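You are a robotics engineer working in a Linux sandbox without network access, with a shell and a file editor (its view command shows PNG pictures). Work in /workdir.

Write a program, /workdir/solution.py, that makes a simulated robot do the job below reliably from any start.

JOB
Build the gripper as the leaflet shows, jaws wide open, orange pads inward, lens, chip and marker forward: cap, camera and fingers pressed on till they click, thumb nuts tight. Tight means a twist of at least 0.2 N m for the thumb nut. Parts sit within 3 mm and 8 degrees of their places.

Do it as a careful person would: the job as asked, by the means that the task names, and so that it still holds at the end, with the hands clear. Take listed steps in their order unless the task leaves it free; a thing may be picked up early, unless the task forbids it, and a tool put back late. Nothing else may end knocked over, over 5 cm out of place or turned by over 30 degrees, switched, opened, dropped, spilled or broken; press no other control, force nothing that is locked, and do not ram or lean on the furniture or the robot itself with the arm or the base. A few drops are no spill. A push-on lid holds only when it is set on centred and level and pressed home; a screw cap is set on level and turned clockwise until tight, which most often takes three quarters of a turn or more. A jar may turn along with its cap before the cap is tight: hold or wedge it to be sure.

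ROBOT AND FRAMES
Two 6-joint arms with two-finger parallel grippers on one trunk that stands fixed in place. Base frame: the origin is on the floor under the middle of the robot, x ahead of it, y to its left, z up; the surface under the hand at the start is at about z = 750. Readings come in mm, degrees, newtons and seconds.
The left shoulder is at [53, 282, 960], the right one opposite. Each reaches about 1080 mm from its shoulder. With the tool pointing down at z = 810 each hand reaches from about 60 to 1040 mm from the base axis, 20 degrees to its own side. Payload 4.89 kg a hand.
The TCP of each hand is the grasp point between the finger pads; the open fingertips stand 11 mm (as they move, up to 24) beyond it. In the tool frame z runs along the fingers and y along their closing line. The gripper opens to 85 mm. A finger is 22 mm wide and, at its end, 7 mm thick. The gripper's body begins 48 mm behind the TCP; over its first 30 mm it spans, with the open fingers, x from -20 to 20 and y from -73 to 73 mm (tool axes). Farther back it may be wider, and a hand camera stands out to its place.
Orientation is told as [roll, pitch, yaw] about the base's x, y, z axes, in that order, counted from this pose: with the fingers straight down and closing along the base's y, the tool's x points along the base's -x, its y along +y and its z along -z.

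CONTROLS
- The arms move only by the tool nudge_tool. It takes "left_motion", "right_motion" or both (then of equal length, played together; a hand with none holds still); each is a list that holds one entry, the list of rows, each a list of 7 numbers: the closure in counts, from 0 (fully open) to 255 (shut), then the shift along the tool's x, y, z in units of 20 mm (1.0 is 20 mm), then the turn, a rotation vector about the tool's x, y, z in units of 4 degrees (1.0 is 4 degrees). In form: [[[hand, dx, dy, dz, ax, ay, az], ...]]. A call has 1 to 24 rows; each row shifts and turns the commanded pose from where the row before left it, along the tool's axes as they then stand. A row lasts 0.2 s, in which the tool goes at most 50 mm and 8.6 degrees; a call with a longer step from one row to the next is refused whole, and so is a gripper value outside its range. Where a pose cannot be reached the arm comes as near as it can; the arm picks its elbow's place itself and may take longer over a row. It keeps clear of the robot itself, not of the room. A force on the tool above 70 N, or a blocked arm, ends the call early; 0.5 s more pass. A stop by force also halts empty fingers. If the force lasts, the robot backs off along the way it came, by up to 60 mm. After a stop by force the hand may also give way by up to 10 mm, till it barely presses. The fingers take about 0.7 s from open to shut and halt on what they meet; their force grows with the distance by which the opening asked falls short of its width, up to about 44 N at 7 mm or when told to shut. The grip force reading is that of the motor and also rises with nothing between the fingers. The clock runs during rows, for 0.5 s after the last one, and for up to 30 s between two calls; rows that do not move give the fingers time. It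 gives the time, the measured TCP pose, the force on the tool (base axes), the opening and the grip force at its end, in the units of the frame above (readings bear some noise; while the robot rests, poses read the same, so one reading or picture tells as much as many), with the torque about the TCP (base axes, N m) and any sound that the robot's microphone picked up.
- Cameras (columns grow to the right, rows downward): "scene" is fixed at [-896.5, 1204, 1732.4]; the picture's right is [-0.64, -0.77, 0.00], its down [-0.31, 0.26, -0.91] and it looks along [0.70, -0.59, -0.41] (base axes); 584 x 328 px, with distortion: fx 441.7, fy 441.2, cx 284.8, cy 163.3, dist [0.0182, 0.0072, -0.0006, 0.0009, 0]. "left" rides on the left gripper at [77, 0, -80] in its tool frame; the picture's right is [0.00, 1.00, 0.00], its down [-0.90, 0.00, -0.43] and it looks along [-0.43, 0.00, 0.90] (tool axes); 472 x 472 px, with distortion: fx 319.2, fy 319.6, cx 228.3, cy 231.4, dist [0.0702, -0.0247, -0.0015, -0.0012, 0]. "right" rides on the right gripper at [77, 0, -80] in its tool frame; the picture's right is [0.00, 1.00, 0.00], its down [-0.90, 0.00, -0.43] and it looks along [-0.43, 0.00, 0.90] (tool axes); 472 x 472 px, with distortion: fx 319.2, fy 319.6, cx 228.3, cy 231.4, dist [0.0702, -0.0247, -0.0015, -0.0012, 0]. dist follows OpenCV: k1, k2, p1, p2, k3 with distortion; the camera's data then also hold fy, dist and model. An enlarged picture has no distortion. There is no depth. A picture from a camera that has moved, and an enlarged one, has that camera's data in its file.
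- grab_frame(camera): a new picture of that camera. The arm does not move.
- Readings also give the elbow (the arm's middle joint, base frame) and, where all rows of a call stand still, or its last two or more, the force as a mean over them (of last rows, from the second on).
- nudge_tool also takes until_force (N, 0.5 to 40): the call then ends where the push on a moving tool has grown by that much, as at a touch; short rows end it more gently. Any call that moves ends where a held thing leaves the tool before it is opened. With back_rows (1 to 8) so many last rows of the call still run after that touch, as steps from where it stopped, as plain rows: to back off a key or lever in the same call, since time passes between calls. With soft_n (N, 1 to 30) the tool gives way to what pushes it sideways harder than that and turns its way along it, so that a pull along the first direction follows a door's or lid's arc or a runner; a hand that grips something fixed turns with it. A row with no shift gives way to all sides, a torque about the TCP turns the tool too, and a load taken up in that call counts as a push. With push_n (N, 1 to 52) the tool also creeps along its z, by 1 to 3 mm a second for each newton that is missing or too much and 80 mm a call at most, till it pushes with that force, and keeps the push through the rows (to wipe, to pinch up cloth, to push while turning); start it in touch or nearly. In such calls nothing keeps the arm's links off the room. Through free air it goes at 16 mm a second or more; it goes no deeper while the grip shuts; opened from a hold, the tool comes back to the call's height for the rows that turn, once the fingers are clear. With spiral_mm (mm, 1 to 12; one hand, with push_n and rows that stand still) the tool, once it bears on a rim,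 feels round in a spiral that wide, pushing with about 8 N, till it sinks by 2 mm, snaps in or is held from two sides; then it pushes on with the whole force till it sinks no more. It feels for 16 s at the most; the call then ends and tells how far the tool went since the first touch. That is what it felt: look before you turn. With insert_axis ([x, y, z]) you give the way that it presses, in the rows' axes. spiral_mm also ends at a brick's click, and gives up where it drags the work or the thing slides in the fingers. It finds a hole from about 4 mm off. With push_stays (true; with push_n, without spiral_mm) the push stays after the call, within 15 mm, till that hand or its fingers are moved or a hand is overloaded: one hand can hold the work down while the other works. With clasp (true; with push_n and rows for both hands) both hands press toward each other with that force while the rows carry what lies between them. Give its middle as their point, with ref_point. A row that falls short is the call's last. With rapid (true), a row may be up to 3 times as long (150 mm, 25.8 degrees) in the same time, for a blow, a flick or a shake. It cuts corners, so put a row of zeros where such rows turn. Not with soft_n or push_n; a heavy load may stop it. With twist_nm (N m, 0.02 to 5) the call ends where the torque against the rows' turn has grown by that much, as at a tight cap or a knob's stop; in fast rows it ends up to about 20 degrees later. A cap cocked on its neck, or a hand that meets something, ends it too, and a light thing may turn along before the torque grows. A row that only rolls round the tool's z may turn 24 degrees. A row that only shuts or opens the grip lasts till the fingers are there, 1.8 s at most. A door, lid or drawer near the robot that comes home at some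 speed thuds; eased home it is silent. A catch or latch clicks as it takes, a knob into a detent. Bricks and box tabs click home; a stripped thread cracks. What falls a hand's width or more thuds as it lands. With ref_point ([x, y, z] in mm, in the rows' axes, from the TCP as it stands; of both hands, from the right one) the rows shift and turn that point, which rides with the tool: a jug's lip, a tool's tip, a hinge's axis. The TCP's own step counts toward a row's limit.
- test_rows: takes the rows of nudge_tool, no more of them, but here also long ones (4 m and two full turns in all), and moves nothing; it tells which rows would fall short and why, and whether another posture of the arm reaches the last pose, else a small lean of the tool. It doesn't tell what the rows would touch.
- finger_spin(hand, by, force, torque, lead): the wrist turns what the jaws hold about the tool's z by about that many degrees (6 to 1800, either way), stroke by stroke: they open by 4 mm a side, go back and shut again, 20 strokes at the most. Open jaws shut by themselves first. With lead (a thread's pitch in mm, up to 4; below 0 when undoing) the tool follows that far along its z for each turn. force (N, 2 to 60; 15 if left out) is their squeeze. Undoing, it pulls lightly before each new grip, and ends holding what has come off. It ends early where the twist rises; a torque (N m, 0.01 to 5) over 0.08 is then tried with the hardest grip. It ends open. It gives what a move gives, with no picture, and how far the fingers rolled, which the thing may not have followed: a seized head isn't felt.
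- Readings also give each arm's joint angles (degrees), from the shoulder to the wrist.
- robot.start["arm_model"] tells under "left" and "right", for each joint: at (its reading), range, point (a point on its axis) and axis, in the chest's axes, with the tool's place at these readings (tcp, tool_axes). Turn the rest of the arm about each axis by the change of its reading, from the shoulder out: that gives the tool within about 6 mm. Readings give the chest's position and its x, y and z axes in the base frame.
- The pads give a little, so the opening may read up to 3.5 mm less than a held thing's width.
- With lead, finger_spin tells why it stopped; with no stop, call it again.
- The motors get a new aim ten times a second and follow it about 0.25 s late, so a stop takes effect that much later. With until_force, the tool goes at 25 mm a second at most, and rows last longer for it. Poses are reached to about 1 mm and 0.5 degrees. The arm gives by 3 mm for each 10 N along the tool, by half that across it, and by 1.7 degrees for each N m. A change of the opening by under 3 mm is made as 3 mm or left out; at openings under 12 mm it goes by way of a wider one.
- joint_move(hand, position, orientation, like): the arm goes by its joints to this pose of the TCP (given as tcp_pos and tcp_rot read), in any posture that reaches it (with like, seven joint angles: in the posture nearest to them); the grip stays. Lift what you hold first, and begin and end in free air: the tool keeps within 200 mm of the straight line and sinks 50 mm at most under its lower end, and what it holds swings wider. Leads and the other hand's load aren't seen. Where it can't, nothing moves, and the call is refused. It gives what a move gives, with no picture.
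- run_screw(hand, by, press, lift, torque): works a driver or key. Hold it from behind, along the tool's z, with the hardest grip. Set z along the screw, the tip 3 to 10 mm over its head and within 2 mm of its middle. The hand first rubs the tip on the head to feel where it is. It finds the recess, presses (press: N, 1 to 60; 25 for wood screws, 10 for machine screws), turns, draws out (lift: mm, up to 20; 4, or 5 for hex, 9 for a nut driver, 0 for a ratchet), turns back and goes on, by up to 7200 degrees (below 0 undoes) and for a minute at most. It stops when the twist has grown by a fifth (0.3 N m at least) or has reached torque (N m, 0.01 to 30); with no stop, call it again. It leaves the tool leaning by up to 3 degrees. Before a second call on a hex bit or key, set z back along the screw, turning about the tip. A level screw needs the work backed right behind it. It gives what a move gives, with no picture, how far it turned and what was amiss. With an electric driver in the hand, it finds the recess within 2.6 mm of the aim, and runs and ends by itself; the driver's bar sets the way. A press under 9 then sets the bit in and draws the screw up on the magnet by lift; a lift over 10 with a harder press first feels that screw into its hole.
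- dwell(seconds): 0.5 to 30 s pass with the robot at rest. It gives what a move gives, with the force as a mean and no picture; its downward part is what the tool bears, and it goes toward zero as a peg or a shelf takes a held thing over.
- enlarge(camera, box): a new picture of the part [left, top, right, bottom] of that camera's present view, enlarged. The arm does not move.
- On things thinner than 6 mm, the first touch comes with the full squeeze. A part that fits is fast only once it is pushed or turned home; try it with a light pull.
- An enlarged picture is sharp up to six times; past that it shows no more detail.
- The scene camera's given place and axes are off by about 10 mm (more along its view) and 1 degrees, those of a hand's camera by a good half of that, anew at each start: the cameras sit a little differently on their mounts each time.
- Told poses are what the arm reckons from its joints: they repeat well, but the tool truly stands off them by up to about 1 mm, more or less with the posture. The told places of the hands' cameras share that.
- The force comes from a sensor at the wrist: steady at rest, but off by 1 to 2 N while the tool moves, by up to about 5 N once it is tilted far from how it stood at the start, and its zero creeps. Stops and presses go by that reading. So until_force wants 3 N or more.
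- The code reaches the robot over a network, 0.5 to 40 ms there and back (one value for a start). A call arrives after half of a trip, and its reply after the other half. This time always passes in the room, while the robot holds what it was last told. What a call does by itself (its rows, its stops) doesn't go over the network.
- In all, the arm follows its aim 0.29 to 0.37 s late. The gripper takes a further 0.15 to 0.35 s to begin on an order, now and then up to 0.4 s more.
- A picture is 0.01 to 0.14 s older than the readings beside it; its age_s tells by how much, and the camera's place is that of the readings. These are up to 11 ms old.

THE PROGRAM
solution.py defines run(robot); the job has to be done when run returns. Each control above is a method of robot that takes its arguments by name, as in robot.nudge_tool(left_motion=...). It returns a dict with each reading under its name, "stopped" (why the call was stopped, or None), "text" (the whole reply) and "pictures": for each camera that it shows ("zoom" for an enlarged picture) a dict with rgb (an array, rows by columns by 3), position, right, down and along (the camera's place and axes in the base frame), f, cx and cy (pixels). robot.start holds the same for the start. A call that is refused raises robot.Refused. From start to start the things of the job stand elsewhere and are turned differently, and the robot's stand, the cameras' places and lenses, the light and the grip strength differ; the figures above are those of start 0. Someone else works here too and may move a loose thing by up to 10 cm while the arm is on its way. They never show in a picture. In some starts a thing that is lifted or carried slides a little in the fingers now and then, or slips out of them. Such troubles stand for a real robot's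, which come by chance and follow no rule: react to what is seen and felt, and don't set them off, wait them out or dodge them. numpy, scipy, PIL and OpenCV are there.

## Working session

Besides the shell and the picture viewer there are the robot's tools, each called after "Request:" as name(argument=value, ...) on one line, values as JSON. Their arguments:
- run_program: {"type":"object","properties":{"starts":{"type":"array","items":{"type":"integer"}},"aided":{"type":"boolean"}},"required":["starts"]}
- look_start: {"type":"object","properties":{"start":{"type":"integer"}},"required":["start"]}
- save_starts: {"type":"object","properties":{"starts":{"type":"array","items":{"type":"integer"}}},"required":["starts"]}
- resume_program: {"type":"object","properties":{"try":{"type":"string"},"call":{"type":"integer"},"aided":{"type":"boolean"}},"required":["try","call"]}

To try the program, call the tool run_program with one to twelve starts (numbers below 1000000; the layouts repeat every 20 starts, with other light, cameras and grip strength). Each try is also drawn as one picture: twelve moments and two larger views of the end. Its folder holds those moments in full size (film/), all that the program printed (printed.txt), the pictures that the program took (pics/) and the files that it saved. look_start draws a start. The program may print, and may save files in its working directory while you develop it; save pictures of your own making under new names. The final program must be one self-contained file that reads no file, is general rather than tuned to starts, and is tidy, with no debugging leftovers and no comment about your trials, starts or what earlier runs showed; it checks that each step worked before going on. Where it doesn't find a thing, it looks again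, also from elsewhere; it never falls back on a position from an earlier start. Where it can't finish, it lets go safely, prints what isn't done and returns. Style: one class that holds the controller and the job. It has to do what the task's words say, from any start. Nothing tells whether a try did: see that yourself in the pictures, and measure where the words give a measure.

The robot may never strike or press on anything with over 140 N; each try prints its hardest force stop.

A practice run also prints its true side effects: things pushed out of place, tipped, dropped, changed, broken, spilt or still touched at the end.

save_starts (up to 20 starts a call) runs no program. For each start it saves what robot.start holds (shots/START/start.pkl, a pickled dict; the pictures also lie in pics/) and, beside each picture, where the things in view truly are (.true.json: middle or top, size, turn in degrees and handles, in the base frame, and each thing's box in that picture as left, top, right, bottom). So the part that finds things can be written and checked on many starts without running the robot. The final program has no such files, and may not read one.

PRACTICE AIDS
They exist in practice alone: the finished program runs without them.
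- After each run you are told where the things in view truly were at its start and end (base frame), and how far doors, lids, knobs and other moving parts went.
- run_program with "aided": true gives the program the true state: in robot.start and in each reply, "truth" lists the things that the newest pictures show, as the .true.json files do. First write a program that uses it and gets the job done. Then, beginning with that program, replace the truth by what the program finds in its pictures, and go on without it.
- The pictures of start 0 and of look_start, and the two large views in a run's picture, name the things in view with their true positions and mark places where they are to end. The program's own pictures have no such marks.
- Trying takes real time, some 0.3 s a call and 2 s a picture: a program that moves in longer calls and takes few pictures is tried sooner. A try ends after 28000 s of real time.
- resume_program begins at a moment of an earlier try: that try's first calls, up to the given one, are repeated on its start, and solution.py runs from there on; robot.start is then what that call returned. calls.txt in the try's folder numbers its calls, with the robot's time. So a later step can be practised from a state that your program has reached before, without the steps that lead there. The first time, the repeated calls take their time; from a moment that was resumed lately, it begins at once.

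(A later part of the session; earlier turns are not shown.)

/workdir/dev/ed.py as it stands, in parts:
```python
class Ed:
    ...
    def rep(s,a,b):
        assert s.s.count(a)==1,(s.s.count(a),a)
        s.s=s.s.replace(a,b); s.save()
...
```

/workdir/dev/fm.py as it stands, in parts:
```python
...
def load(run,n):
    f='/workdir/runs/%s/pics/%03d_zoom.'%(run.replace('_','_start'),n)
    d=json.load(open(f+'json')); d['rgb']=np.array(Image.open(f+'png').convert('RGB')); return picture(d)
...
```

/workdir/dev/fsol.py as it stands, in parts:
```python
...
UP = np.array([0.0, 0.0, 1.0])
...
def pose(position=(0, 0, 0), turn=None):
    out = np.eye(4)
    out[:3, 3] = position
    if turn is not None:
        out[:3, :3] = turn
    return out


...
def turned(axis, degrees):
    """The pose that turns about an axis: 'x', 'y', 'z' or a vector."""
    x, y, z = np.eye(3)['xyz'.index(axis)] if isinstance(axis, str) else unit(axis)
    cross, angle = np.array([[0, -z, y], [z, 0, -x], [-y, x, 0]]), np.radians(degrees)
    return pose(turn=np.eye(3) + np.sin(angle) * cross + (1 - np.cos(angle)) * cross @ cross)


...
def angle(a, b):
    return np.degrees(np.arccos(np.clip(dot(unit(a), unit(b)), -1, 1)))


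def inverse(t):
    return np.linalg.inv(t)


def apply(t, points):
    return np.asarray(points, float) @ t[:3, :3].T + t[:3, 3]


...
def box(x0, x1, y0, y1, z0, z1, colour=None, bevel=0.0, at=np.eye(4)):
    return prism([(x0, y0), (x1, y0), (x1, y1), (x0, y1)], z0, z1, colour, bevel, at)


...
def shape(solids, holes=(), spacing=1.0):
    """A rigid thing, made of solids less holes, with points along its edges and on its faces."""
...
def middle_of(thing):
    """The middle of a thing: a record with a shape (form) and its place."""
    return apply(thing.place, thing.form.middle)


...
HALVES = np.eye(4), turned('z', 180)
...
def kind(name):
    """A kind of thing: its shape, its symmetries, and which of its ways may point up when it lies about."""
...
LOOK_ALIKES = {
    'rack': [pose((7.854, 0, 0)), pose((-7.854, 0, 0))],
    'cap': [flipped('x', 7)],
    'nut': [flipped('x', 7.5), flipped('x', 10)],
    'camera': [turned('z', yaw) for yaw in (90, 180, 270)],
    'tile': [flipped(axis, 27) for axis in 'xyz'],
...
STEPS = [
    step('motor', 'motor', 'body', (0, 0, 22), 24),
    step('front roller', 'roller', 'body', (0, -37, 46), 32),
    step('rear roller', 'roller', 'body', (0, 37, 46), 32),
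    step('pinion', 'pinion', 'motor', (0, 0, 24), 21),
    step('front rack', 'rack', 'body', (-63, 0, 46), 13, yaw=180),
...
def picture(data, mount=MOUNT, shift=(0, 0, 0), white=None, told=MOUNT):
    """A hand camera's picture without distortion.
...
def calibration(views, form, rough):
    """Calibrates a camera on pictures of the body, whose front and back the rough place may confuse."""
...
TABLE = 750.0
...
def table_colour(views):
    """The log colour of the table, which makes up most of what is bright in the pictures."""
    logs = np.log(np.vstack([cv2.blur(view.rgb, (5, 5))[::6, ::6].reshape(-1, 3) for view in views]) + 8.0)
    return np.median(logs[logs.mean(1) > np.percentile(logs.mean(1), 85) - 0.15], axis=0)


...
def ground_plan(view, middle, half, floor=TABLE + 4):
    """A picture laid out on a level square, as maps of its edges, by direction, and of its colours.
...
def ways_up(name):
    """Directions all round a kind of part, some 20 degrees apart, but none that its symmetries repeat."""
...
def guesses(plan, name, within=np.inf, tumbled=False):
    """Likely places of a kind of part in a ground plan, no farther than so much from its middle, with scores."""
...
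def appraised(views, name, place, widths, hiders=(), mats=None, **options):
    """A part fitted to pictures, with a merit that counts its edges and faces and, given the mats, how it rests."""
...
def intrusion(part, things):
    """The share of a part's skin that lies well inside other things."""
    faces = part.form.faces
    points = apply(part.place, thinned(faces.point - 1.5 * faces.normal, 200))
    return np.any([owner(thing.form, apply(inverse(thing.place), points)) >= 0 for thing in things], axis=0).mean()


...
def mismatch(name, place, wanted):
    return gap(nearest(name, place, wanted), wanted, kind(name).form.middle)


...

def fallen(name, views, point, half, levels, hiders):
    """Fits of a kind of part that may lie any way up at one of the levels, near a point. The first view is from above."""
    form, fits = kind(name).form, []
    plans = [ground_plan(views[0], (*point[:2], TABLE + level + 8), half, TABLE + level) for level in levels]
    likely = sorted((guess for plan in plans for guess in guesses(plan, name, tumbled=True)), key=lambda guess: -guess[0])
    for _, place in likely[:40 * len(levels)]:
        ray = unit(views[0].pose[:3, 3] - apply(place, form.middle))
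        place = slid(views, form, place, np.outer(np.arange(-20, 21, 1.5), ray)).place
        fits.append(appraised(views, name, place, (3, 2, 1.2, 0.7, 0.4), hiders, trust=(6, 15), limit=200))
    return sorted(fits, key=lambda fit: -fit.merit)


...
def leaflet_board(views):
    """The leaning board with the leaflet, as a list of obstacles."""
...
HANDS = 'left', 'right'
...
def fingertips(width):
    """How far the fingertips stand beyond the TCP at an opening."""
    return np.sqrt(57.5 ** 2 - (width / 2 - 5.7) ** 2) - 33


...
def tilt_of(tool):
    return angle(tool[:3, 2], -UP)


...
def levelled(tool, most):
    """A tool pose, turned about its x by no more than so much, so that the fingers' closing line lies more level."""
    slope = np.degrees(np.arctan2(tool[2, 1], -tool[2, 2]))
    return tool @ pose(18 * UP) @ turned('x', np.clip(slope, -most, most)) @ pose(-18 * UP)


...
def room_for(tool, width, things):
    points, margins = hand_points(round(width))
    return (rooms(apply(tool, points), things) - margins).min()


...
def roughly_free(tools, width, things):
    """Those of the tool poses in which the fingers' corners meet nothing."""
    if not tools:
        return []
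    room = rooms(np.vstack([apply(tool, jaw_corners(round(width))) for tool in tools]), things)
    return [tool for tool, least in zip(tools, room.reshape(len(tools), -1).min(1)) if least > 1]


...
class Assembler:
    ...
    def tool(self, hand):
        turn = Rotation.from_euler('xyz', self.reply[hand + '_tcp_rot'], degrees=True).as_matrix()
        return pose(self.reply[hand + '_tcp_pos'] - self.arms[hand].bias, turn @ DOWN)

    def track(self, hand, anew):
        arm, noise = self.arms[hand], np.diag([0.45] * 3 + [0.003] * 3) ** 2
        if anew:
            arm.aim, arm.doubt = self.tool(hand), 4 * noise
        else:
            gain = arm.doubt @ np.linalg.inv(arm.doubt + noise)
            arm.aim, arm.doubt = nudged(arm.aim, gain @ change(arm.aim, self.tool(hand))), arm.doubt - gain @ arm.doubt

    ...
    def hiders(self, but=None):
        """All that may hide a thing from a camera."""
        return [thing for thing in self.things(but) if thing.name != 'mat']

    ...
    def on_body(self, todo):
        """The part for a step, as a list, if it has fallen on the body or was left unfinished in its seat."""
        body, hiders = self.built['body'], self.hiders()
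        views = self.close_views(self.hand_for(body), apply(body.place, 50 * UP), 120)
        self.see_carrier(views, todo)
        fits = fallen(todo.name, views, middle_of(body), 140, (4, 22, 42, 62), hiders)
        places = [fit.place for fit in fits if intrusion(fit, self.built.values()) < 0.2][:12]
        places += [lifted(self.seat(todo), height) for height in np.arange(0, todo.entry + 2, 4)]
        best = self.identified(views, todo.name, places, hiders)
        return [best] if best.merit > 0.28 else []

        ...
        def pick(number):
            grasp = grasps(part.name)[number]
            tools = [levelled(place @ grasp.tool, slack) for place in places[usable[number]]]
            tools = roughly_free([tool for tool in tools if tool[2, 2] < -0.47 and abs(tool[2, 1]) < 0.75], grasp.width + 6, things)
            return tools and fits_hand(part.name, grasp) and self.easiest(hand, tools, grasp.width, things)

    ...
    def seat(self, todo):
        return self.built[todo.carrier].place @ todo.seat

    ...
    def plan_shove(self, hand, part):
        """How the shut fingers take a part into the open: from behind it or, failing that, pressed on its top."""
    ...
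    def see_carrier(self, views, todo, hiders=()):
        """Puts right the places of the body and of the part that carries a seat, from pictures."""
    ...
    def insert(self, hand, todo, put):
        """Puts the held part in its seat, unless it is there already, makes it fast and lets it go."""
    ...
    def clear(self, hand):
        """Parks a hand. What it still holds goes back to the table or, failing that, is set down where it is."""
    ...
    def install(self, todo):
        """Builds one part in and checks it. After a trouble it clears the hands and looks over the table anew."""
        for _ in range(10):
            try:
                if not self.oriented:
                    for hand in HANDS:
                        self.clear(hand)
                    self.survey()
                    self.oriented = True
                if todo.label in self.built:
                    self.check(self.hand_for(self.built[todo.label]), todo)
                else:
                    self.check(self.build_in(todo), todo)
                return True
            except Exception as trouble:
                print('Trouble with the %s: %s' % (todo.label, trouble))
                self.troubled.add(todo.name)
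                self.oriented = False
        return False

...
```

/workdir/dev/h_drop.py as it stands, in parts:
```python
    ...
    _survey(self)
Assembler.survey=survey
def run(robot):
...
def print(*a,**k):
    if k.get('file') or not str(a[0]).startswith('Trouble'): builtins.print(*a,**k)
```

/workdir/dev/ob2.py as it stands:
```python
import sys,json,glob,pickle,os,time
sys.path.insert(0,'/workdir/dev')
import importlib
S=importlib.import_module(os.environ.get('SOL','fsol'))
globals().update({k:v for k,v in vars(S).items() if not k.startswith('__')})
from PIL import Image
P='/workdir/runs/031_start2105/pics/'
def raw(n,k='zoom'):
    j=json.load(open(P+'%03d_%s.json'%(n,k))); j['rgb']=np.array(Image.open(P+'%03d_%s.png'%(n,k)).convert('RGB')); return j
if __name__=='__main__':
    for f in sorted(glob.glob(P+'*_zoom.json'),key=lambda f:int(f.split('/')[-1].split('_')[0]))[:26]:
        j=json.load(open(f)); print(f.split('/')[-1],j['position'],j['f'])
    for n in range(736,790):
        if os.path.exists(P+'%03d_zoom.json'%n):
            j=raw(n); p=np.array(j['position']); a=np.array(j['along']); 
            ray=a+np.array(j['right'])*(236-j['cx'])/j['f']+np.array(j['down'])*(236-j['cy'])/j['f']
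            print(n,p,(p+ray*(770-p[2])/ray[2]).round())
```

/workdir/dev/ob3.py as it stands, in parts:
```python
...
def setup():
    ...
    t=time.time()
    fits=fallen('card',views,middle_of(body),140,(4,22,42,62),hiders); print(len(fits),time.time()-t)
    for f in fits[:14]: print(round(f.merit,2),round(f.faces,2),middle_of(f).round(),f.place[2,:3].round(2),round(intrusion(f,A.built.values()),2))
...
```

```bash
cd /workdir/dev && cat > ob4.py <<'EOF'
from ob3 import *
A,view=setup(); todo=STEPS[12]
views=[view(n) for n in (742,744,746)]
A.see_carrier(views,todo); body=A.built['body']; hiders=A.hiders(); form=kind('card').form
print(form.middle,form.radius)
fits=[]
for yaw in (15,195):
  for tilt in (-45,-35,-25,25,35,45):
    for side in (1,-1):
      R=turned('z',yaw)@turned('y',tilt)@turned('y',90)@turned('z',90*side)
      place=pose((511,-44,816))@R@pose(-form.middle)
      fits.append(appraised(views,'card',place,(4,3,2,1.2,0.7,0.4,0.25),hiders,trust=(6,15),limit=300))
fits.sort(key=lambda f:-f.merit)
for f in fits[:6]: print(round(f.merit,2),round(f.faces,2),middle_of(f).round(),f.place[2,:3].round(2),round(intrusion(f,A.built.values()),2))
pickle.dump([f.place for f in fits[:4]],open('/tmp/true.pkl','wb'))
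T=fits[0].place
print(np.round(ways_up('card'),2)[[angle(u,T[2,:3])<25 for u in ways_up('card')]])
for level in (4,22,42,62):
    plan=ground_plan(views[0],(*middle_of(body)[:2],TABLE+level+8),140,TABLE+level)
    G=guesses(plan,'card',tumbled=True)
    print(level,len(G),[round(g[0],2) for g in G[:5]],G[min(40,len(G)-1)][0])
    for i,(s,p) in enumerate(G):
        for slip in [np.eye(4)]+LOOK_ALIKES['card']:
            o,t=mismatch('card',p@slip,T)
            if t<35 and np.linalg.norm((apply(p,form.middle)-apply(T,form.middle))[:2])<15: print('   ',i,round(s,2),round(o),round(t),apply(p,form.middle).round())
EOF
python3 ob4.py
```

```text
[ 0.  -1.4 27. ] 33.772177898382566
0.54 0.73 [512. -44. 816.] [ 0.26  0.8  -0.53] 0.0
0.54 0.73 [512. -44. 816.] [ 0.26  0.8  -0.54] 0.0
0.54 0.73 [512. -44. 816.] [ 0.26  0.8  -0.54] 0.0
0.52 0.73 [512. -44. 816.] [-0.26  0.8   0.53] 0.0
0.52 0.73 [512. -44. 816.] [-0.26  0.8   0.53] 0.0
0.52 0.73 [512. -44. 816.] [-0.26  0.8   0.53] 0.0
[[ 0.    0.71 -0.71]
 [ 0.    0.93 -0.37]
 [ 0.58  0.58 -0.58]
 [ 0.35  0.87 -0.35]]
4 377 [np.float64(0.63), np.float64(0.61), np.float64(0.59), np.float64(0.58), np.float64(0.58)] 0.5131362818292295
22 379 [np.float64(0.67), np.float64(0.63), np.float64(0.6), np.float64(0.59), np.float64(0.58)] 0.50182825382674
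    118 0.39 18 33 [501. -49. 803.]
    240 0.32 28 13 [509. -42. 788.]
42 380 [np.float64(0.59), np.float64(0.59), np.float64(0.57), np.float64(0.56), np.float64(0.56)] 0.5007192743633264
    96 0.42 15 34 [499. -49. 822.]
    104 0.41 14 19 [509. -41. 803.]
    112 0.4 15 33 [499. -49. 823.]
    123 0.39 9 13 [509. -42. 808.]
    127 0.39 8 13 [509. -42. 809.]
    136 0.38 14 19 [509. -41. 803.]
    187 0.36 14 15 [503. -51. 808.]
    336 0.25 11 26 [500. -46. 813.]
62 380 [np.float64(0.6), np.float64(0.59), np.float64(0.57), np.float64(0.56), np.float64(0.56)] 0.4909474065876854
    94 0.42 15 33 [526. -41. 820.]
    104 0.41 28 34 [503. -47. 843.]
    119 0.39 14 16 [505. -44. 828.]
    125 0.39 15 13 [504. -45. 829.]
    128 0.39 27 33 [503. -49. 842.]
    141 0.38 10 23 [511. -37. 823.]
    176 0.35 17 21 [504. -43. 832.]
    177 0.35 12 33 [501. -47. 820.]
    204 0.34 10 20 [504. -43. 823.]
    218 0.33 10 19 [504. -43. 823.]
    339 0.25 17 21 [502. -44. 833.]
```

```bash
cd /workdir && sed -n 500,535p src/e_job.py; grep -n "def __init__" -A32 src/d_robot.py; ls shots | head -30 | tr '\n' ' '; cat dev/pl.py | head -30
```

```text
        load = self.arms[hand].load
        return Record(name=load.name, form=load.form, place=self.tool(hand) @ load.place, merit=1)

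    def carry(self, hand, *goals, **options):
        """A move with a part in the hand that has to arrive."""
        if not self.move(hand, *goals, **options) or not self.holds(hand):
            raise RuntimeError('the %s was stopped or lost on its way: %s' % (self.arms[hand].load.name, self.reply['stopped']))

    def lift(self, hand):
        self.carry(hand, lifted(self.arms[hand].aim, 38), pace=5, until_force=14)

    def see_load(self, hand, view):
        """Puts right where the part sits in the hand, from a picture. One that seems well off may have slid in the fingers."""
        load = self.arms[hand].load
        was = view.tool @ load.place

        def fitted(place, widths, trust):
            return appraised([view], load.name, place, widths + (1.2, 0.6, 0.3, 0.2), self.things(),
                             trust=trust, play=0.01, frame=view.tool, limit=600)

        fit = fitted(was, (2,), (2, 0.4, 0.6, 0.8, 4, 0.8))
        off, turn = gap(was, fit.place, load.form.middle)
        if fit.merit < 0.3 or off > 1.7 or turn > 3.5:
            self.note('  load?', round(fit.merit, 2), change(load.place, inverse(view.tool) @ fit.place, load.form.middle))
            fit.merit -= 0.03
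            fit = best_of([fit] + [fitted(lifted(was, -slide), (3, 2), (2, 0.4, 3, 0.8, 10, 0.8)) for slide in (2, 6)])
        if fit.merit < 0.35:
            starts = [pose(view.tool[:3, :3] @ (x, 0, z)) @ was for x in (-12, -6, 0, 6, 12) for z in (0, 6, 12)]
            fit.merit += 0.1
            fit = best_of([fit] + [fitted(place, (3, 2), (3, 0.4, 3, 0.8, 10, 0.8)) for place in starts])
        self.note('  load', round(fit.merit, 2), change(load.place, inverse(view.tool) @ fit.place, load.form.middle), views=[view], items=[fit])
        if fit.merit < 0.25:
            raise RuntimeError('the %s is not where it was gripped' % load.name)
        load.place = inverse(view.tool) @ fit.place

    def let_go(self, hand, opening):
107:    def __init__(self, robot):
108-        self.robot, self.reply = robot, robot.start
109-        self.arms = {hand: self.arm_from(robot.start, hand) for hand in HANDS}
110-        self.fixtures, self.loose, self.built, self.done, self.troubled = [], [], {}, set(), set()
111-        self.leads, self.strays, self.refuted, self.shunned = [], [], [], []
112-        self.scans, self.calibrated, self.oriented, self.clicked = 0, False, False, False
113-
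114-    # -------------------------------------------------------------- moving
115-
116-    @staticmethod
117-    def arm_from(start, hand):
118-        """An arm's measures, and what is known of its camera and of the pose that it has been told to hold."""
119-        model, lens = start['arm_model'][hand], start['pictures'][hand]
120-        points = np.array(model['point']) @ np.array(start['chest axes']) + start['chest position']
121-        across = np.array(model['axis'][1])
122-        flat = points - np.outer(points @ across, across)
123-        aim = picture(lens).tool
124-        return Record(base=np.r_[points[0, :2], points[1, 2]], offset=(points[6] - points[0]) @ across,
125-                      span=np.linalg.norm(flat[3] - flat[1]) + np.linalg.norm(flat[4] - flat[3]),
126-                      aim=aim, bias=start[hand + '_tcp_pos'] - aim[:3, 3], doubt=np.diag([0.3] * 3 + [0.003] * 3) ** 2,
127-                      lens=lens, mount=MOUNT, told=MOUNT, shift=np.zeros(3), white=None, grip=0, load=None)
128-
129-    def wrist(self, hand, position, pointing):
130-        """The way that the tool's x has in the middle of the last joint's range, and the reach to spare, far or near."""
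131-        arm = self.arms[hand]
132-        centre = position - 242 * pointing - arm.base
133-        bearing = np.arctan2(centre[1], centre[0]) - np.arcsin(np.clip(arm.offset / np.hypot(*centre[:2]), -1, 1))
134-        across = np.array([-np.sin(bearing), np.cos(bearing), 0])
135-        axis = unit(np.cross(pointing, across))
136-        stretch = np.linalg.norm(centre - arm.offset * across - 100 * axis)
137-        return -axis, min(arm.span - stretch, stretch - 165)
138-
139-    def posture(self, hand, tool):
0 1 10 11 12 13 14 15 16 17 18 19 2 3 4 5 6 7 8 9 from snap import *
from vn import notes
import re
def show(A,hand,part,label):
    todo=[t for t in STEPS if t.label==label][0]; t0=time.time()
    p=A.plan(hand,part,todo,0)
    if p: print(label,'final',p.final,'cost %.1f %.1f %.1f'%(p.grasp.cost,p.pick.cost,p.put.cost),'tilts %.0f %.0f'%(tilt_of(p.pick.tool),tilt_of(p.put.tool)),'w',p.grasp.width,p.pick.opening,'%.1fs'%(time.time()-t0))
    else: print(label,'NONE','%.1fs'%(time.time()-t0))
    return p
def case(run,n):
    d=sorted(glob.glob('/workdir/runs/*'+run.replace('_','_start')))[-1]; at=label=None
    for line in open(d+'/log.txt'):
        m=re.search(r'@(\d+)',line)
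        if m: at=int(m.group(1))
        m=re.search(r'===== (\D+) \d',line)
        if m: label=m.group(1)
        if re.search(r'#%d\b'%n,line): break
    A,C=load(run,at); N=notes(run.replace('_','_start'))(n); part=N.items[0]; part.merit=.7
    A.loose=[t for t in A.loose if t.name!=part.name or t.merit>.45 and overlap(t,part)<.3]; A.take_for(part)
    hand='left' if middle_of(part)[1]>A.built['body'].place[1,3]/2 else 'right'
    return A,hand,part,label
if __name__=='__main__':
    for a in sys.argv[1:]:
        run,*ns=a.split(':')
        for n in ns:
            A,hand,part,label=case(run,int(n)); print(run,n,np.round(apply(inverse(A.built['body'].place),middle_of(part))),np.round(part.place[2,:3],2),end=' '); show(A,hand,part,label)
```

```bash
cd /workdir/dev && cat > ob5.py <<'EOF'
from ob3 import *
A0,view=setup(); todo=STEPS[12]
class R: start=pickle.load(open('/workdir/shots/5/start.pkl','rb'))
A=Assembler(R); A.built=A0.built; A.fixtures=A0.fixtures
for place in pickle.load(open('/tmp/true.pkl','rb'))[2:4]:
    part=Record(name='card',form=kind('card').form,place=place,merit=.54); A.loose=[part]
    for hand in HANDS:
        t0=time.time(); p=A.plan(hand,part,todo,0)
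        if p: print(hand,'final',p.final,'cost %.1f %.1f %.1f'%(p.grasp.cost,p.pick.cost,p.put.cost),'tilts %.0f %.0f'%(tilt_of(p.pick.tool),tilt_of(p.put.tool)),'w',p.grasp.width,p.pick.opening,p.pick.tool[:3,3].round(),'%.1fs'%(time.time()-t0), (p.put.tool@inverse(p.grasp.tool))[2,:3].round(2))
        else:
            print(hand,'NONE',time.time()-t0)
            try: print(A.plan_shove(hand,part))
            except Exception as e: print(e)
EOF
python3 ob5.py
```

```text
left final False cost 10.5 5.0 0.6 tilts 4 30 w 40 46 [505. -42. 844.] 12.5s [0. 1. 0.]
right final False cost 10.5 4.9 0.6 tilts 4 30 w 40 46 [505. -42. 844.] 12.1s [0. 1. 0.]
left NONE 12.433383464813232
the card cannot be reached
right NONE 12.60767149925232
the card cannot be reached
```

```bash
cd /workdir && sed -n 1,100p src/d_robot.py; sed -n 200,203p src/b_parts.py; grep -n "def plate" -A4 src/b_parts.py
```

```text
# ------------------------------------------------------------------ the robot

HANDS = 'left', 'right'
DOWN = np.diag([-1.0, 1.0, -1.0])


def fingertips(width):
    """How far the fingertips stand beyond the TCP at an opening."""
    return np.sqrt(57.5 ** 2 - (width / 2 - 5.7) ** 2) - 33


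def upright(position, yaw):
    """A tool pose with the fingers straight down; at yaw 0 the camera is on the robot's side."""
    return pose(position) @ turned('z', yaw) @ pose(turn=DOWN)


def tilt_of(tool):
    return angle(tool[:3, 2], -UP)


def drawn_back(tool, distance):
    return tool @ pose(-distance * UP)


def levelled(tool, most):
    """A tool pose, turned about its x by no more than so much, so that the fingers' closing line lies more level."""
    slope = np.degrees(np.arctan2(tool[2, 1], -tool[2, 2]))
    return tool @ pose(18 * UP) @ turned('x', np.clip(slope, -most, most)) @ pose(-18 * UP)


def jaws(tool, width):
    """The robot's two fingers, as things."""
    return [Record(form=jaw_shape(), place=tool @ half @ pose((0, width / 2, fingertips(width)))) for half in HALVES]


@lru_cache(None)
def hand_points(width):
    """Points over the hand at an opening, in the tool frame, and the room that each should be left."""
    jaw, palm = jaw_shape(), palm_shape()
    skin = np.vstack([jaw.edges.point[::2], jaw.faces.point[::2]])
    skin = skin[(skin[:, 2] > -15) | (np.arange(len(skin)) % 4 == 0)]
    points = np.vstack([apply(finger.place, np.vstack([skin, jaw.corners])) for finger in jaws(np.eye(4), width)]
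                       + [palm.edges.point[::2], palm.faces.point[::2]])
    return points, np.clip(-0.06 * points[:, 2], 0, 15)


def rooms(points, things):
    """The room between each of the points and the things. The table and the mats may come 2 mm nearer."""
    least = points[:, 2] - TABLE + 2
    for thing in things:
        offsets = points - middle_of(thing)
        near = np.einsum('ij,ij->i', offsets, offsets) < (thing.form.radius + 25) ** 2
        if near.any():
            room = distance(thing.form, apply(inverse(thing.place), points[near])) + 2 * (thing.name == 'mat')
            least[near] = np.minimum(least[near], room)
    return least


def room_for(tool, width, things):
    points, margins = hand_points(round(width))
    return (rooms(apply(tool, points), things) - margins).min()


@lru_cache(None)
def jaw_corners(width):
    return np.vstack([apply(finger.place, finger.form.corners) for finger in jaws(np.eye(4), width)])


def roughly_free(tools, width, things):
    """Those of the tool poses in which the fingers' corners meet nothing."""
    if not tools:
        return []
    room = rooms(np.vstack([apply(tool, jaw_corners(round(width))) for tool in tools]), things)
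    return [tool for tool, least in zip(tools, room.reshape(len(tools), -1).min(1)) if least > 1]


@lru_cache(None)
def grasps(name):
    """Ways to hold a kind of part, the best first, each with the tool's pose in the part's frame.

    A nut that is held from its top is in the middle of the pads, so that it turns true with the tool.
    """
    out, offsets = [], [*product((8, 6, 4, 2, 0), (0, 3, -3)), *product((4, 2, 0), (6, -6, 9, -9))]
    for rank, (point, line, width) in enumerate(HOLDS[name]):
        pointing = np.cross(line, (0, 1, 0)) if line[2] else -UP
        frame = pose(point, np.c_[np.cross(line, pointing), line, pointing])
        for lean, half in product(np.arange(-180, 180, 7.5), HALVES):
            way = frame @ turned('y', lean) @ half
            for depth, aside in offsets:
                cost = 0.5 * rank + 0.04 * (8 - depth) ** 2 + (depth == 0) + 0.2 * abs(aside) + 0.1 * max(0, abs(aside) - 3) ** 2
                if name != 'nut' or lean or not aside:
                    out.append(Record(tool=way @ pose((aside, 0, depth - fingertips(width))), width=width, cost=cost))
    return sorted(out, key=lambda grasp: grasp.cost)


def steep(name, places, lean):
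    """For each grasp of a kind of part and each place of the part, whether the tool leans by less than so much."""
    return np.array([grasp.tool[:3, 2] for grasp in grasps(name)]) @ np.array(places)[:, 2, :3].T < -np.cos(np.radians(lean))


               ((-3.7, 0, 36), unit((3, 0, 1)), 22.3)],
    'tip': [((0, 0, 18), (0, 1, 0), 22.8), ((-1.65, 0, 18), (1, 0, 0), 20.1)]}


68:def plate(colour):
69-    outline = [(-17.5, 0), (17.5, 0), (20, 2.5), (20, 54), (-20, 54), (-20, 2.5)]
70-    return prism(outline, -2, 2, colour, 0.3, turned('x', 90))
71-
72-
```

```bash
cd /workdir/dev && cat > ob6.py <<'EOF'
from ob3 import *
A,view=setup()
T=pickle.load(open('/tmp/true.pkl','rb'))[3]; B=A.built['body'].place
print('in body frame'); L=inverse(B)@T; print(L.round(2))
for c in ((20,0,0),(-20,0,0),(20,0,54),(-20,0,54)): print(c,apply(L,np.array(c,float)).round(1))
things=A.things()
# side grips: any tool pose near the card, closing line about along the card's x
res=[]
for z in range(2,54,3):
  for lean in np.arange(-60,61,7.5):
    for lev in (0,12,24):
      for depth in (8,6,4,2,0):
        line=np.array([1.,0,0]); pointing=-UP
        fr=T@pose((0,-1.5,z),np.c_[np.cross(line,pointing),line,pointing])
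        # find lean giving vertical
        best=max((fr@turned('y',a) for a in np.arange(-180,180,7.5)),key=lambda t:-t[2,2])
        tool=levelled(best@turned('y',lean)@pose((0,0,depth-fingertips(40))),lev)
        r=max(min(room_for(tool@h,46,things) for h in [h]) for h in HALVES) if roughly_free([tool],46,things) else -9
        if r>0: res.append((depth,round(r,1),z,lean,lev))
print(sorted(res,reverse=True)[:30])
EOF
python3 ob6.py
```

```text
in body frame
[[-1.300e-01  5.200e-01 -8.500e-01  4.821e+01]
 [-9.600e-01 -2.900e-01 -4.000e-02 -1.750e+00]
 [-2.600e-01  8.000e-01  5.300e-01  5.305e+01]
 [ 0.000e+00  0.000e+00  0.000e+00  1.000e+00]]
(20, 0, 0) [ 45.7 -20.9  47.8]
(-20, 0, 0) [50.7 17.4 58.3]
(20, 0, 54) [  0.1 -22.8  76.6]
(-20, 0, 54) [ 5.1 15.4 87.1]
[]
```

```bash
cd /workdir && cp -r src dev/src_v2 && cat > /tmp/e.py <<'EOF'
import sys; sys.path.insert(0,'/workdir/dev')
from ed import Ed
v=Ed('src/c_vision2.py')
v.rep('''def fallen(name, views, point, half, levels, hiders):
    """Fits of a kind of part that may lie any way up at one of the levels, near a point. The first view is from above."""''',
'''def fallen(name, views, point, half, levels, hiders, tries=40):
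    """Fits of a kind of part that may lie any way up at one of the levels, near a point. The first view is from above."""''')
v.rep("likely[:40 * len(levels)]","likely[:tries * len(levels)]")
d=Ed('src/d_robot.py')
d.rep("[], [], {}, set(), set()","[], [], {}, set(), Counter()")
e=Ed('src/e_job.py')
e.rep("self.troubled.add(todo.name)","self.troubled[todo.name] += 1")
e.rep('''        """The part for a step, as a list, if it has fallen on the body or was left unfinished in its seat."""
''','''        """The part for a step, as a list, if it has fallen on the body or was left unfinished in its seat.

        The search is more thorough after more than one trouble with that kind of part.
        """
''')
e.rep("(4, 22, 42, 62), hiders)","(4, 22, 42, 62), hiders, 200 if self.troubled[todo.name] > 1 else 40)")
EOF
python3 /tmp/e.py; python3 dev/final.py; cp dev/final_sol.py dev/fsol.py; cd dev; sed -i "s/(4,22,42,62),hiders)/(4,22,42,62),hiders,200)/" ob3.py; python3 ob3.py; cat h_steps.py; cat rec.py; cat build.py; awk '$1>=650 && $1<=735' ../runs/031_start2105/calls.txt | tr '\n' ';' | cut -c1-2500
```

```text
undefined set()
2083 lines; longest 132 ; over 130: 8 ; over 140: 0
800 64.12772226333618
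0.48 0.73 [511. -44. 817.] [ 0.27  0.82 -0.5 ] 0.0
0.47 0.72 [511. -44. 817.] [-0.28  0.82  0.49] 0.0
0.45 0.73 [511. -44. 817.] [ 0.21  0.84 -0.5 ] 0.0
0.43 0.73 [511. -44. 817.] [-0.21  0.84  0.5 ] 0.0
0.37 0.73 [515. -29. 796.] [-0.83  0.45 -0.34] 0.52
0.35 0.73 [506. -46. 792.] [ 0.07  0.75 -0.65] 0.34
0.34 0.71 [505. -46. 788.] [-0.03  0.71  0.7 ] 0.44
0.34 0.69 [509. -44. 820.] [-0.23  0.92  0.32] 0.0
0.33 0.71 [512. -43. 813.] [-0.04  0.96 -0.29] 0.08
0.33 0.67 [506. -45. 821.] [-0.24  0.97  0.03] 0.0
0.33 0.65 [505. -45. 821.] [ 0.24  0.97 -0.01] 0.02
0.33 0.67 [505. -45. 821.] [-0.24  0.97  0.02] 0.02
0.33 0.68 [509. -45. 821.] [ 0.26  0.93 -0.25] 0.0
0.32 0.72 [520. -34. 800.] [0.56 0.6  0.57] 0.38
best 0.54 0.73 [512. -44. 816.] [ 0.26  0.8  -0.54] 0.0 66.60454106330872
_install=Assembler.install
def install(self,todo):
    log('=====',todo.label,self.robot.n,self.robot.clock,'cpu %.0f'%time.process_time()); return _install(self,todo)
Assembler.install=install
def run(robot):
    R=Rec(robot); A=Assembler(R)
    try: A.build()
    except Exception:
        log(traceback.format_exc()[-1500:]); print('CRASH',traceback.format_exc()[-300:])
    import resource
    log('END',R.clock,'rss',resource.getrusage(resource.RUSAGE_SELF).ru_maxrss//1024); print('t',R.clock)
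import pickle, time, traceback, os
class Rec:
    """records all replies for offline replay"""
    def __init__(s,robot):
        s._r=robot; s.start=robot.start; s.Refused=robot.Refused; s.f=open('calls.pkl','wb'); s.n=0; s.tag=None; s.truth=robot.start.get('truth'); s._put('start',{},robot.start); s.clock=0
    def _put(s,name,kw,r):
        r=dict(r); pics={}
        for k,p in (r.get('pictures') or {}).items():
            p=dict(p); p['rgb']=cv2.imencode('.png',p['rgb'])[1]; pics[k]=p
        r['pictures']=pics; pickle.dump((name,kw,r,s.tag),s.f); s.f.flush()
    def __getattr__(s,name):
        def f(**kw):
            r=getattr(s._r,name)(**kw); s.n+=1; s._put(name,kw,r); s.clock=r.get('clock',s.clock)
            if r.get('truth') is not None: s.truth=r['truth']
            if r.get('stopped') and 'until_force' not in kw: log('   STOP',name,r['stopped'])
            return r
        return f
LOG=open('log.txt','w'); NOTES=open('notes.pkl','wb')
np.set_printoptions(precision=2,suppress=True,linewidth=200)
def log(*a): print(*a,file=LOG,flush=True)
def fmt(x):
    if isinstance(x,np.ndarray) and x.shape==(6,): return str(x*[1,1,1,57.3,57.3,57.3]).replace('  ',' ')
    if isinstance(x,(float,np.floating)): return '%.2f'%x
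    if isinstance(x,list): return '['+' '.join(map(fmt,x))+']'
    return str(x).replace('\n',' | ')
NN=[0]
def note(self,*a,views=None,items=None):
    tag=''
    if views:
        NN[0]+=1; tag='#%d'%NN[0]
        pickle.dump((NN[0],fmt(a[0]),[dict(n=v.n,pose=v.pose,tool=v.tool,white=v.white,jaws=[j.place for j in v.hiders]) for v in views],
             [(next((n for n in list(HOLDS)+['body','stand','mat'] if kind(n).form is i.form),None),i.place) for i in items],
             [(t.name,t.place) for t in self.things() if t.name in HOLDS or t.name in('body','stand','mat')]),NOTES); NOTES.flush()
    log('%d/%.0f'%(self.robot.n,self.robot.clock),*map(fmt,a),tag)
Assembler.note=note
_look=Assembler.look
def look(self,*a,**k):
    v=_look(self,*a,**k); v.n=self.robot.n; return v
Assembler.look=look
FORMS={}
def forms():
    if not FORMS:
        FORMS.update({n:kind(n).form for n in list(HOLDS)+['body','stand','mat']}); FORMS['rails']=rails_shape()
    return FORMS
class PK(pickle.Pickler):
    def persistent_id(s,o):
        if isinstance(o,Record): return next((n for n,f in forms().items() if f is o),None)
class UPK(pickle.Unpickler):
    def persistent_load(s,n): return forms()[n]
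def snapshot(A):
    d={k:v for k,v in A.__dict__.items() if k not in('robot',)}; d['reply']={k:v for k,v in A.reply.items() if k!='pictures'}
    d['arms']={h:Record(**{**a.__dict__,'lens':{**a.lens,'rgb':np.zeros((472,0,0))}}) for h,a in A.arms.items()}
    with open('state_%d.pkl'%A.robot.n,'wb') as f: PK(f).dump(d)
_locate=Assembler.locate
def locate(self,*a,**k):
    snapshot(self); log('@%d'%self.robot.n); return _locate(self,*a,**k)
Assembler.locate=locate
import sys,glob
src=''.join(open(f).read() for f in sorted(glob.glob('/workdir/src/*.py')))
open('/workdir/dev/sol.py','w').write(src)
for h in sys.argv[1:]: src+='\n\n'+open('/workdir/dev/'+h+'.py').read()
open('/workdir/solution.py','w').write(src)
compile(src,'solution.py','exec')
650 1059.2 s nudge_tool;651 1060.1 s nudge_tool;652 1062.0 s nudge_tool;653 1063.2 s nudge_tool;654 1065.6 s nudge_tool;655 1069.3 s nudge_tool;656 1071.0 s nudge_tool;657 1072.6 s nudge_tool;658 1077.3 s nudge_tool;659 1079.1 s nudge_tool;660 1080.6 s nudge_tool;661 1080.6 s grab_frame;662 1080.7 s enlarge;663 1082.7 s nudge_tool;664 1082.7 s grab_frame;665 1082.8 s enlarge;666 1084.7 s nudge_tool;667 1084.7 s grab_frame;668 1084.7 s enlarge;669 1086.8 s nudge_tool;670 1086.8 s grab_frame;671 1086.8 s enlarge;672 1089.1 s nudge_tool;673 1090.6 s nudge_tool;674 1090.6 s grab_frame;675 1090.6 s enlarge;676 1092.7 s nudge_tool;677 1092.7 s grab_frame;678 1092.8 s enlarge;679 1094.7 s nudge_tool;680 1094.7 s grab_frame;681 1094.7 s enlarge;682 1096.6 s nudge_tool;683 1096.6 s grab_frame;684 1096.6 s enlarge;685 1098.7 s nudge_tool;686 1098.7 s grab_frame;687 1098.7 s enlarge;688 1100.6 s nudge_tool;689 1100.6 s grab_frame;690 1100.7 s enlarge;691 1116.9 s nudge_tool;692 1120.6 s nudge_tool;693 1120.7 s enlarge;694 1122.5 s nudge_tool;695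 1122.5 s enlarge;696 1124.6 s nudge_tool;697 1124.6 s enlarge;698 1154.8 s nudge_tool;699 1159.1 s nudge_tool;700 1159.2 s enlarge;701 1160.6 s nudge_tool;702 1160.7 s enlarge;703 1162.3 s nudge_tool;704 1162.3 s enlarge;705 1167.5 s nudge_tool;706 1167.5 s enlarge;707 1169.0 s nudge_tool;708 1169.0 s enlarge;709 1170.7 s nudge_tool;710 1170.7 s enlarge;711 1176.9 s nudge_tool;712 1176.9 s enlarge;713 1178.3 s nudge_tool;714 1178.4 s enlarge;715 1180.0 s nudge_tool;716 1180.0 s enlarge;717 1186.9 s nudge_tool;718 1187.0 s enlarge;719 1188.6 s nudge_tool;720 1188.6 s enlarge;721 1190.5 s nudge_tool;722 1190.5 s enlarge;723 1198.5 s nudge_tool;724 1202.2 s nudge_tool;725 1202.2 s enlarge;726 1203.6 s nudge_tool;727 1203.7 s enlarge;728 1205.3 s nudge_tool;729 1205.3 s enlarge;730 1212.6 s nudge_tool;731 1217.3 s nudge_tool;732 1217.3 s enlarge;733 1218.8 s nudge_tool;734 1218.8 s enlarge;735 1220.4 s nudge_tool;
```

```bash
cd /workdir && ls -d runs/02[789]*; tail -32 $(ls -d runs/029* | head -1)/solution.py | cut -c1-260; awk '$1>=636 && $1<=651' runs/031_start2105/calls.txt | tr '\n' ';'; ls runs/031_start2105/pics | grep -E "^04[2-9]_" | tr '\n' ' '
```

```text
runs/027_start1006
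runs/028_start1006
runs/029_start1006
import numpy as np
def run(robot):
    def nut():
        T=robot.grab_frame(camera='left')['truth']; T=T['things'] if isinstance(T,dict) else T
        return [t['yaw'] for t in T if t['name']=='thumb nut' and t['centre'][2]>780]
    def go(rows,**k): return robot.nudge_tool(left_motion=[rows],**k)
    R=lambda g,d,n=1:[[g,0,0,0,0,0,d/4]]*n
    for g,step,rows,n in (255,3,1,20),(255,5,1,14),(255,3,2,12),(255,2,3,12),(181,3,1,20),(181,3,2,12):
        r=go(R(g,0)); a=nut(); out=[]
        for k in range(n):
            r=go(R(g,step,rows)); out.append(r['left_moment'][2])
        print('g',g,'step',step,'x',rows,'F',r['left_finger_force'],a,'->',nut(),out,r.get('heard'))
        go(R(255,0)); go(R(255,-5,10)); go(R(150,0)); r=go(R(150,-(step*rows*n-50)/4,4))
        go(R(255,0))
        for k in range(6):
            if nut()[0]>-112 : break
            go(R(255,-5,3))
        go(R(150,0)); r=go(R(150,0)); d=r['left_joint angles'][-1]-155; go(R(150,d/6,6))
636 1041.1 s enlarge;637 1042.6 s nudge_tool;638 1042.6 s enlarge;639 1044.3 s nudge_tool;640 1044.3 s enlarge;641 1046.5 s nudge_tool;642 1049.6 s nudge_tool;643 1049.6 s enlarge;644 1051.1 s nudge_tool;645 1051.1 s enlarge;646 1052.8 s nudge_tool;647 1052.8 s enlarge;648 1057.6 s nudge_tool;649 1057.6 s enlarge;650 1059.2 s nudge_tool;651 1060.1 s nudge_tool;043_left.json 043_left.png 045_left.json 045_left.png 047_left.json 047_left.png 
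```

```bash
cd /workdir/dev && cat > ob7.py <<'EOF'
from ob2 import *
import base64
W={'right':table_colour([picture(raw(n)) for n in (9,12,16,19)]),'left':table_colour([picture(raw(n)) for n in (24,27,30,34,37,40)])}
C={}
for h,ns in (('left',(50,52,54,57,59,61)),('right',(67,69,71,74,76,78))):
    c=calibration([picture(raw(n),white=W[h]) for n in ns],kind('body').form,pose((536,-40,750))@turned('z',-165)); print(c.score); C[h]=(c.mount,c.place)
st=pickle.load(open('/workdir/shots/5/start.pkl','rb'))
front=[picture(raw(n,'left'),C['left'][0]) for n in (43,45,47)]
L=leaflet_board(front)[0]
D=dict(W={h:w.tolist() for h,w in W.items()},C={h:[m.tolist() for m in c] for h,c in C.items()},st={k:st[k] for k in ('arm_model','chest axes','chest position')},L=(L.place.tolist(),L.form.corners.min(0).tolist(),L.form.corners.max(0).tolist()))
open('h_res.py','w').write('D=%s\n'%json.dumps(D,default=lambda o:np.asarray(o).tolist()).replace('null','None').replace('true','True').replace('false','False')+'''
def run(robot):
    R=Rec(robot); st=dict(D['st']); st.update(robot.dwell(seconds=0.5)); st['pictures']={h:robot.grab_frame(camera=h)['pictures'][h] for h in HANDS}
    R.start=st; A=Assembler(R)
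    C={h:[np.array(m) for m in c] for h,c in D['C'].items()}
    centre=np.r_[np.mean([c[1][:2,3] for c in C.values()],axis=0),TABLE]
    for h,arm in A.arms.items():
        arm.white=np.array(D['W'][h]); arm.shift=centre-C[h][1][:3,3]; arm.mount=C[h][0]; arm.bias=arm.bias-arm.shift; A.track(h,anew=True)
    A.built['body']=Record(name='body',form=kind('body').form,place=pose(centre,C['left'][1][:3,:3]),merit=1)
    for t in STEPS[:12]: A.built[t.label]=Record(name=t.name,form=kind(t.name).form,place=A.seat(t),merit=1); A.done.add(t.label)
    p,lo,hi=D['L']; A.fixtures=[Record(name='leaflet',place=np.array(p),form=shape([box(lo[0],hi[0],lo[1],hi[1],lo[2],hi[2])],spacing=40))]
    A.calibrated=True; A.troubled['card']=2
    NS=[0]; sv=A.survey
    def survey():
        NS[0]+=1
        if NS[0]>4: raise KeyboardInterrupt
        sv()
    A.survey=survey
    try: print(A.install(STEPS[12]))
    except KeyboardInterrupt: print('gave up')
    for h in HANDS: A.clear(h)
''')
EOF
python3 ob7.py && cd .. && python3 dev/build.py rec h_res
```

```text
0.7061532914933265
0.6805298870053591
```

Request:
resume_program(try="031_start2105", call=659, aided=true)

```text
start 2105: the program ran to its end; ended at 1264 s after 143 calls; force stops 0; side effects: none; picture: runs/032_start2105/film.png
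truly, at the start (base frame, mm): gripper body middle [536.0, -42.0, 789.0], turned -165.0 degrees; gear motor middle [483.0, 304.0, 780.0], turned 172.0 degrees; pinion gear middle [611.0, 270.0, 764.0], turned 47.0 degrees; gear rack middle [597.0, 368.0, 770.0], turned -154.0 degrees; guide roller middle [584.0, 189.0, 764.0], turned -71.0 degrees; cover strip middle [472.0, -313.0, 761.0], turned -98.0 degrees; rubber fingertip middle [673.0, -225.0, 774.0], turned -8.0 degrees; gear rack middle [552.0, 117.0, 774.0], turned 11.0 degrees; guide roller middle [479.0, 257.0, 764.0], turned -63.0 degrees; cover strip middle [613.0, -310.0, 763.0], turned -4.0 degrees; rubber fingertip middle [548.0, -436.0, 774.0], turned -146.0 degrees; marker tile middle [630.0, -410.0, 785.0], turned -90.0 degrees; driver card middle [688.0, -410.0, 785.0], turned -90.0 degrees; shaft cap middle [472.0, 214.0, 765.0], turned -13.0 degrees; thumb nut middle [664.0, 188.0, 765.0], turned -102.0 degrees; gripper finger middle [720.0, -335.0, 769.0], turned 148.0 degrees
truly, at the end (base frame, mm): gripper body middle [537.0, -42.0, 789.0], turned -166.0 degrees; gear rack middle [509.0, -57.0, 812.0], turned -165.0 degrees; cover strip middle [545.0, -76.0, 814.0], turned -166.0 degrees; cover strip middle [527.0, -4.0, 814.0], turned 15.0 degrees; rubber fingertip middle [548.0, -436.0, 774.0], turned -146.0 degrees; marker tile middle [630.0, -410.0, 785.0], turned -90.0 degrees; driver card middle [511.0, -44.0, 816.0], turned -82.0 degrees; gripper finger middle [720.0, -335.0, 769.0], turned 148.0 degrees; thumb nut middle [527.0, -4.0, 826.0], turned 126.0 degrees; gripper finger middle [626.0, -362.0, 769.0], turned 82.0 degrees; wrist camera middle [551.0, -98.0, 824.0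], turned -166.0 degrees; grey plug middle [478.0, -670.0, 765.0], turned -90.0 degrees; grey lead middle [576.0, -694.0, 761.0]; grey plug middle [478.0, -718.0, 765.0], turned -90.0 degrees; kitting board middle [600.0, -340.0, 761.0], turned -90.0 degrees; yellow plug middle [477.0, -764.0, 765.0], turned -90.0 degrees
Trouble with the driver card: Can't get local object 'run.<locals>.survey'
Trouble with the driver card: Can't get local object 'run.<locals>.survey'
Trouble with the driver card: Can't get local object 'run.<locals>.survey'
Trouble with the driver card: Can't get local object 'run.<locals>.survey'
gave up
```

```bash
cd /workdir && python3 - <<'EOF'
s=open('dev/h_res.py').read()
s=s.replace("NS=[0]; sv=A.survey","NS=[0]; sv=Assembler.survey").replace("def survey():","def survey(s):").replace("        sv()","        sv(s)").replace("A.survey=survey","Assembler.survey=survey").replace("NS[0]>4","NS[0]>3")
open('dev/h_res.py','w').write(s)
EOF
python3 dev/build.py rec h_res; tail -12 solution.py; cut -c1-220 runs/032_start2105/log.txt | head -12
```

```text
    for t in STEPS[:12]: A.built[t.label]=Record(name=t.name,form=kind(t.name).form,place=A.seat(t),merit=1); A.done.add(t.label)
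    p,lo,hi=D['L']; A.fixtures=[Record(name='leaflet',place=np.array(p),form=shape([box(lo[0],hi[0],lo[1],hi[1],lo[2],hi[2])],spacing=40))]
    A.calibrated=True; A.troubled['card']=2
    NS=[0]; sv=Assembler.survey
    def survey(s):
        NS[0]+=1
        if NS[0]>3: raise KeyboardInterrupt
        sv(s)
    Assembler.survey=survey
    try: print(A.install(STEPS[12]))
    except KeyboardInterrupt: print('gave up')
    for h in HANDS: A.clear(h)
33/1106 body again [0.56] [ 0.7  0.47 -0.14 -0.01 -0.01 -0.54] 
33/1106 stock fin63 fin58 til59 tip60 tip49 | [(687, -413, 0.39)] 
33/1106 TROUBLE AttributeError("Can't get local object 'run.<locals>.survey'") Traceback (most recent call last): |   File "solution.py", line 2073, in install |     self.check(self.build_in(todo), todo) |               
67/1156 body again [0.58] [ 0.24 0.25 -0.08 -0.01 -0.  0.05] 
67/1156 stock fin62 fin61 til49 tip55 tip49 | [(695, -412, 0.42) (665, 73, 0.3) (388, 82, 0.3) (696, 99, 0.31)] 
67/1156 TROUBLE AttributeError("Can't get local object 'run.<locals>.survey'") Traceback (most recent call last): |   File "solution.py", line 2073, in install |     self.check(self.build_in(todo), todo) |               
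101/1199 body again [0.54] [-0.62 -0.01 -0.05 -0.  -0.  -0.25] 
101/1199 stock fin63 fin61 til55 tip60 tip52 | [(686, -413, 0.39)] 
101/1199 TROUBLE AttributeError("Can't get local object 'run.<locals>.survey'") Traceback (most recent call last): |   File "solution.py", line 2073, in install |     self.check(self.build_in(todo), todo) |              
135/1240 body again [0.53] [ 0.26 -0.34 -0.14 -0.  -0.  0.26] 
135/1240 stock fin61 fin58 tip59 tip54 til45 | [(695, -412, 0.37)] 
135/1240 TROUBLE AttributeError("Can't get local object 'run.<locals>.survey'") Traceback (most recent call last): |   File "solution.py", line 2073, in install |     self.check(self.build_in(todo), todo) |              
```

Request:
resume_program(try="031_start2105", call=659, aided=true)

```text
start 2105: the program ran to its end; ended at 1445 s after 173 calls; force stops 0; side effects: none; picture: runs/033_start2105/film.png
truly, at the start (base frame, mm): gripper body middle [536.0, -42.0, 789.0], turned -165.0 degrees; gear motor middle [483.0, 304.0, 780.0], turned 172.0 degrees; pinion gear middle [611.0, 270.0, 764.0], turned 47.0 degrees; gear rack middle [597.0, 368.0, 770.0], turned -154.0 degrees; guide roller middle [584.0, 189.0, 764.0], turned -71.0 degrees; cover strip middle [472.0, -313.0, 761.0], turned -98.0 degrees; rubber fingertip middle [673.0, -225.0, 774.0], turned -8.0 degrees; gear rack middle [552.0, 117.0, 774.0], turned 11.0 degrees; guide roller middle [479.0, 257.0, 764.0], turned -63.0 degrees; cover strip middle [613.0, -310.0, 763.0], turned -4.0 degrees; rubber fingertip middle [548.0, -436.0, 774.0], turned -146.0 degrees; marker tile middle [630.0, -410.0, 785.0], turned -90.0 degrees; driver card middle [688.0, -410.0, 785.0], turned -90.0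 degrees; shaft cap middle [472.0, 214.0, 765.0], turned -13.0 degrees; thumb nut middle [664.0, 188.0, 765.0], turned -102.0 degrees; gripper finger middle [720.0, -335.0, 769.0], turned 148.0 degrees
truly, at the end (base frame, mm): gripper body middle [534.0, -23.0, 789.0], turned -174.0 degrees; pinion gear middle [534.0, -20.0, 802.0], turned 5.0 degrees; gear rack middle [504.0, -33.0, 813.0], turned -174.0 degrees; guide roller middle [529.0, 17.0, 802.0], turned -41.0 degrees; cover strip middle [537.0, -57.0, 814.0], turned -174.0 degrees; gear rack middle [562.0, -7.0, 812.0], turned 6.0 degrees; cover strip middle [530.0, 17.0, 814.0], turned 6.0 degrees; rubber fingertip middle [548.0, -436.0, 774.0], turned -146.0 degrees; marker tile middle [630.0, -410.0, 785.0], turned -90.0 degrees; driver card middle [508.0, -20.0, 816.0], turned -85.0 degrees; shaft cap middle [534.0, -20.0, 816.0], turned -80.0 degrees; thumb nut middle [537.0, -57.0, 826.0], turned -149.0 degrees; gripper finger middle [720.0, -335.0, 769.0], turned 148.0 degrees; thumb nut middle [530.0, 17.0, 826.0], turned 118.0 degrees; gripper finger middle [626.0, -362.0, 769.0], turned 82.0 degrees; wrist camera middle [539.0, -79.0, 824.0], turned -174.0 degrees
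truly, parts that move: table scale tare button slides from 0 (shut) to 2 (open) mm: -0 at the start, -0 to -0 on the way, -0 at the end; test lamp switch turns from -7 (shut) to 7 (open) degrees: 7 at the start, 7 to 7 on the way, 7 at the end
Trouble with the driver card: the fingers missed the card
Trouble with the driver card: the card cannot be reached
Trouble with the driver card: the fingers missed the card
gave up
```

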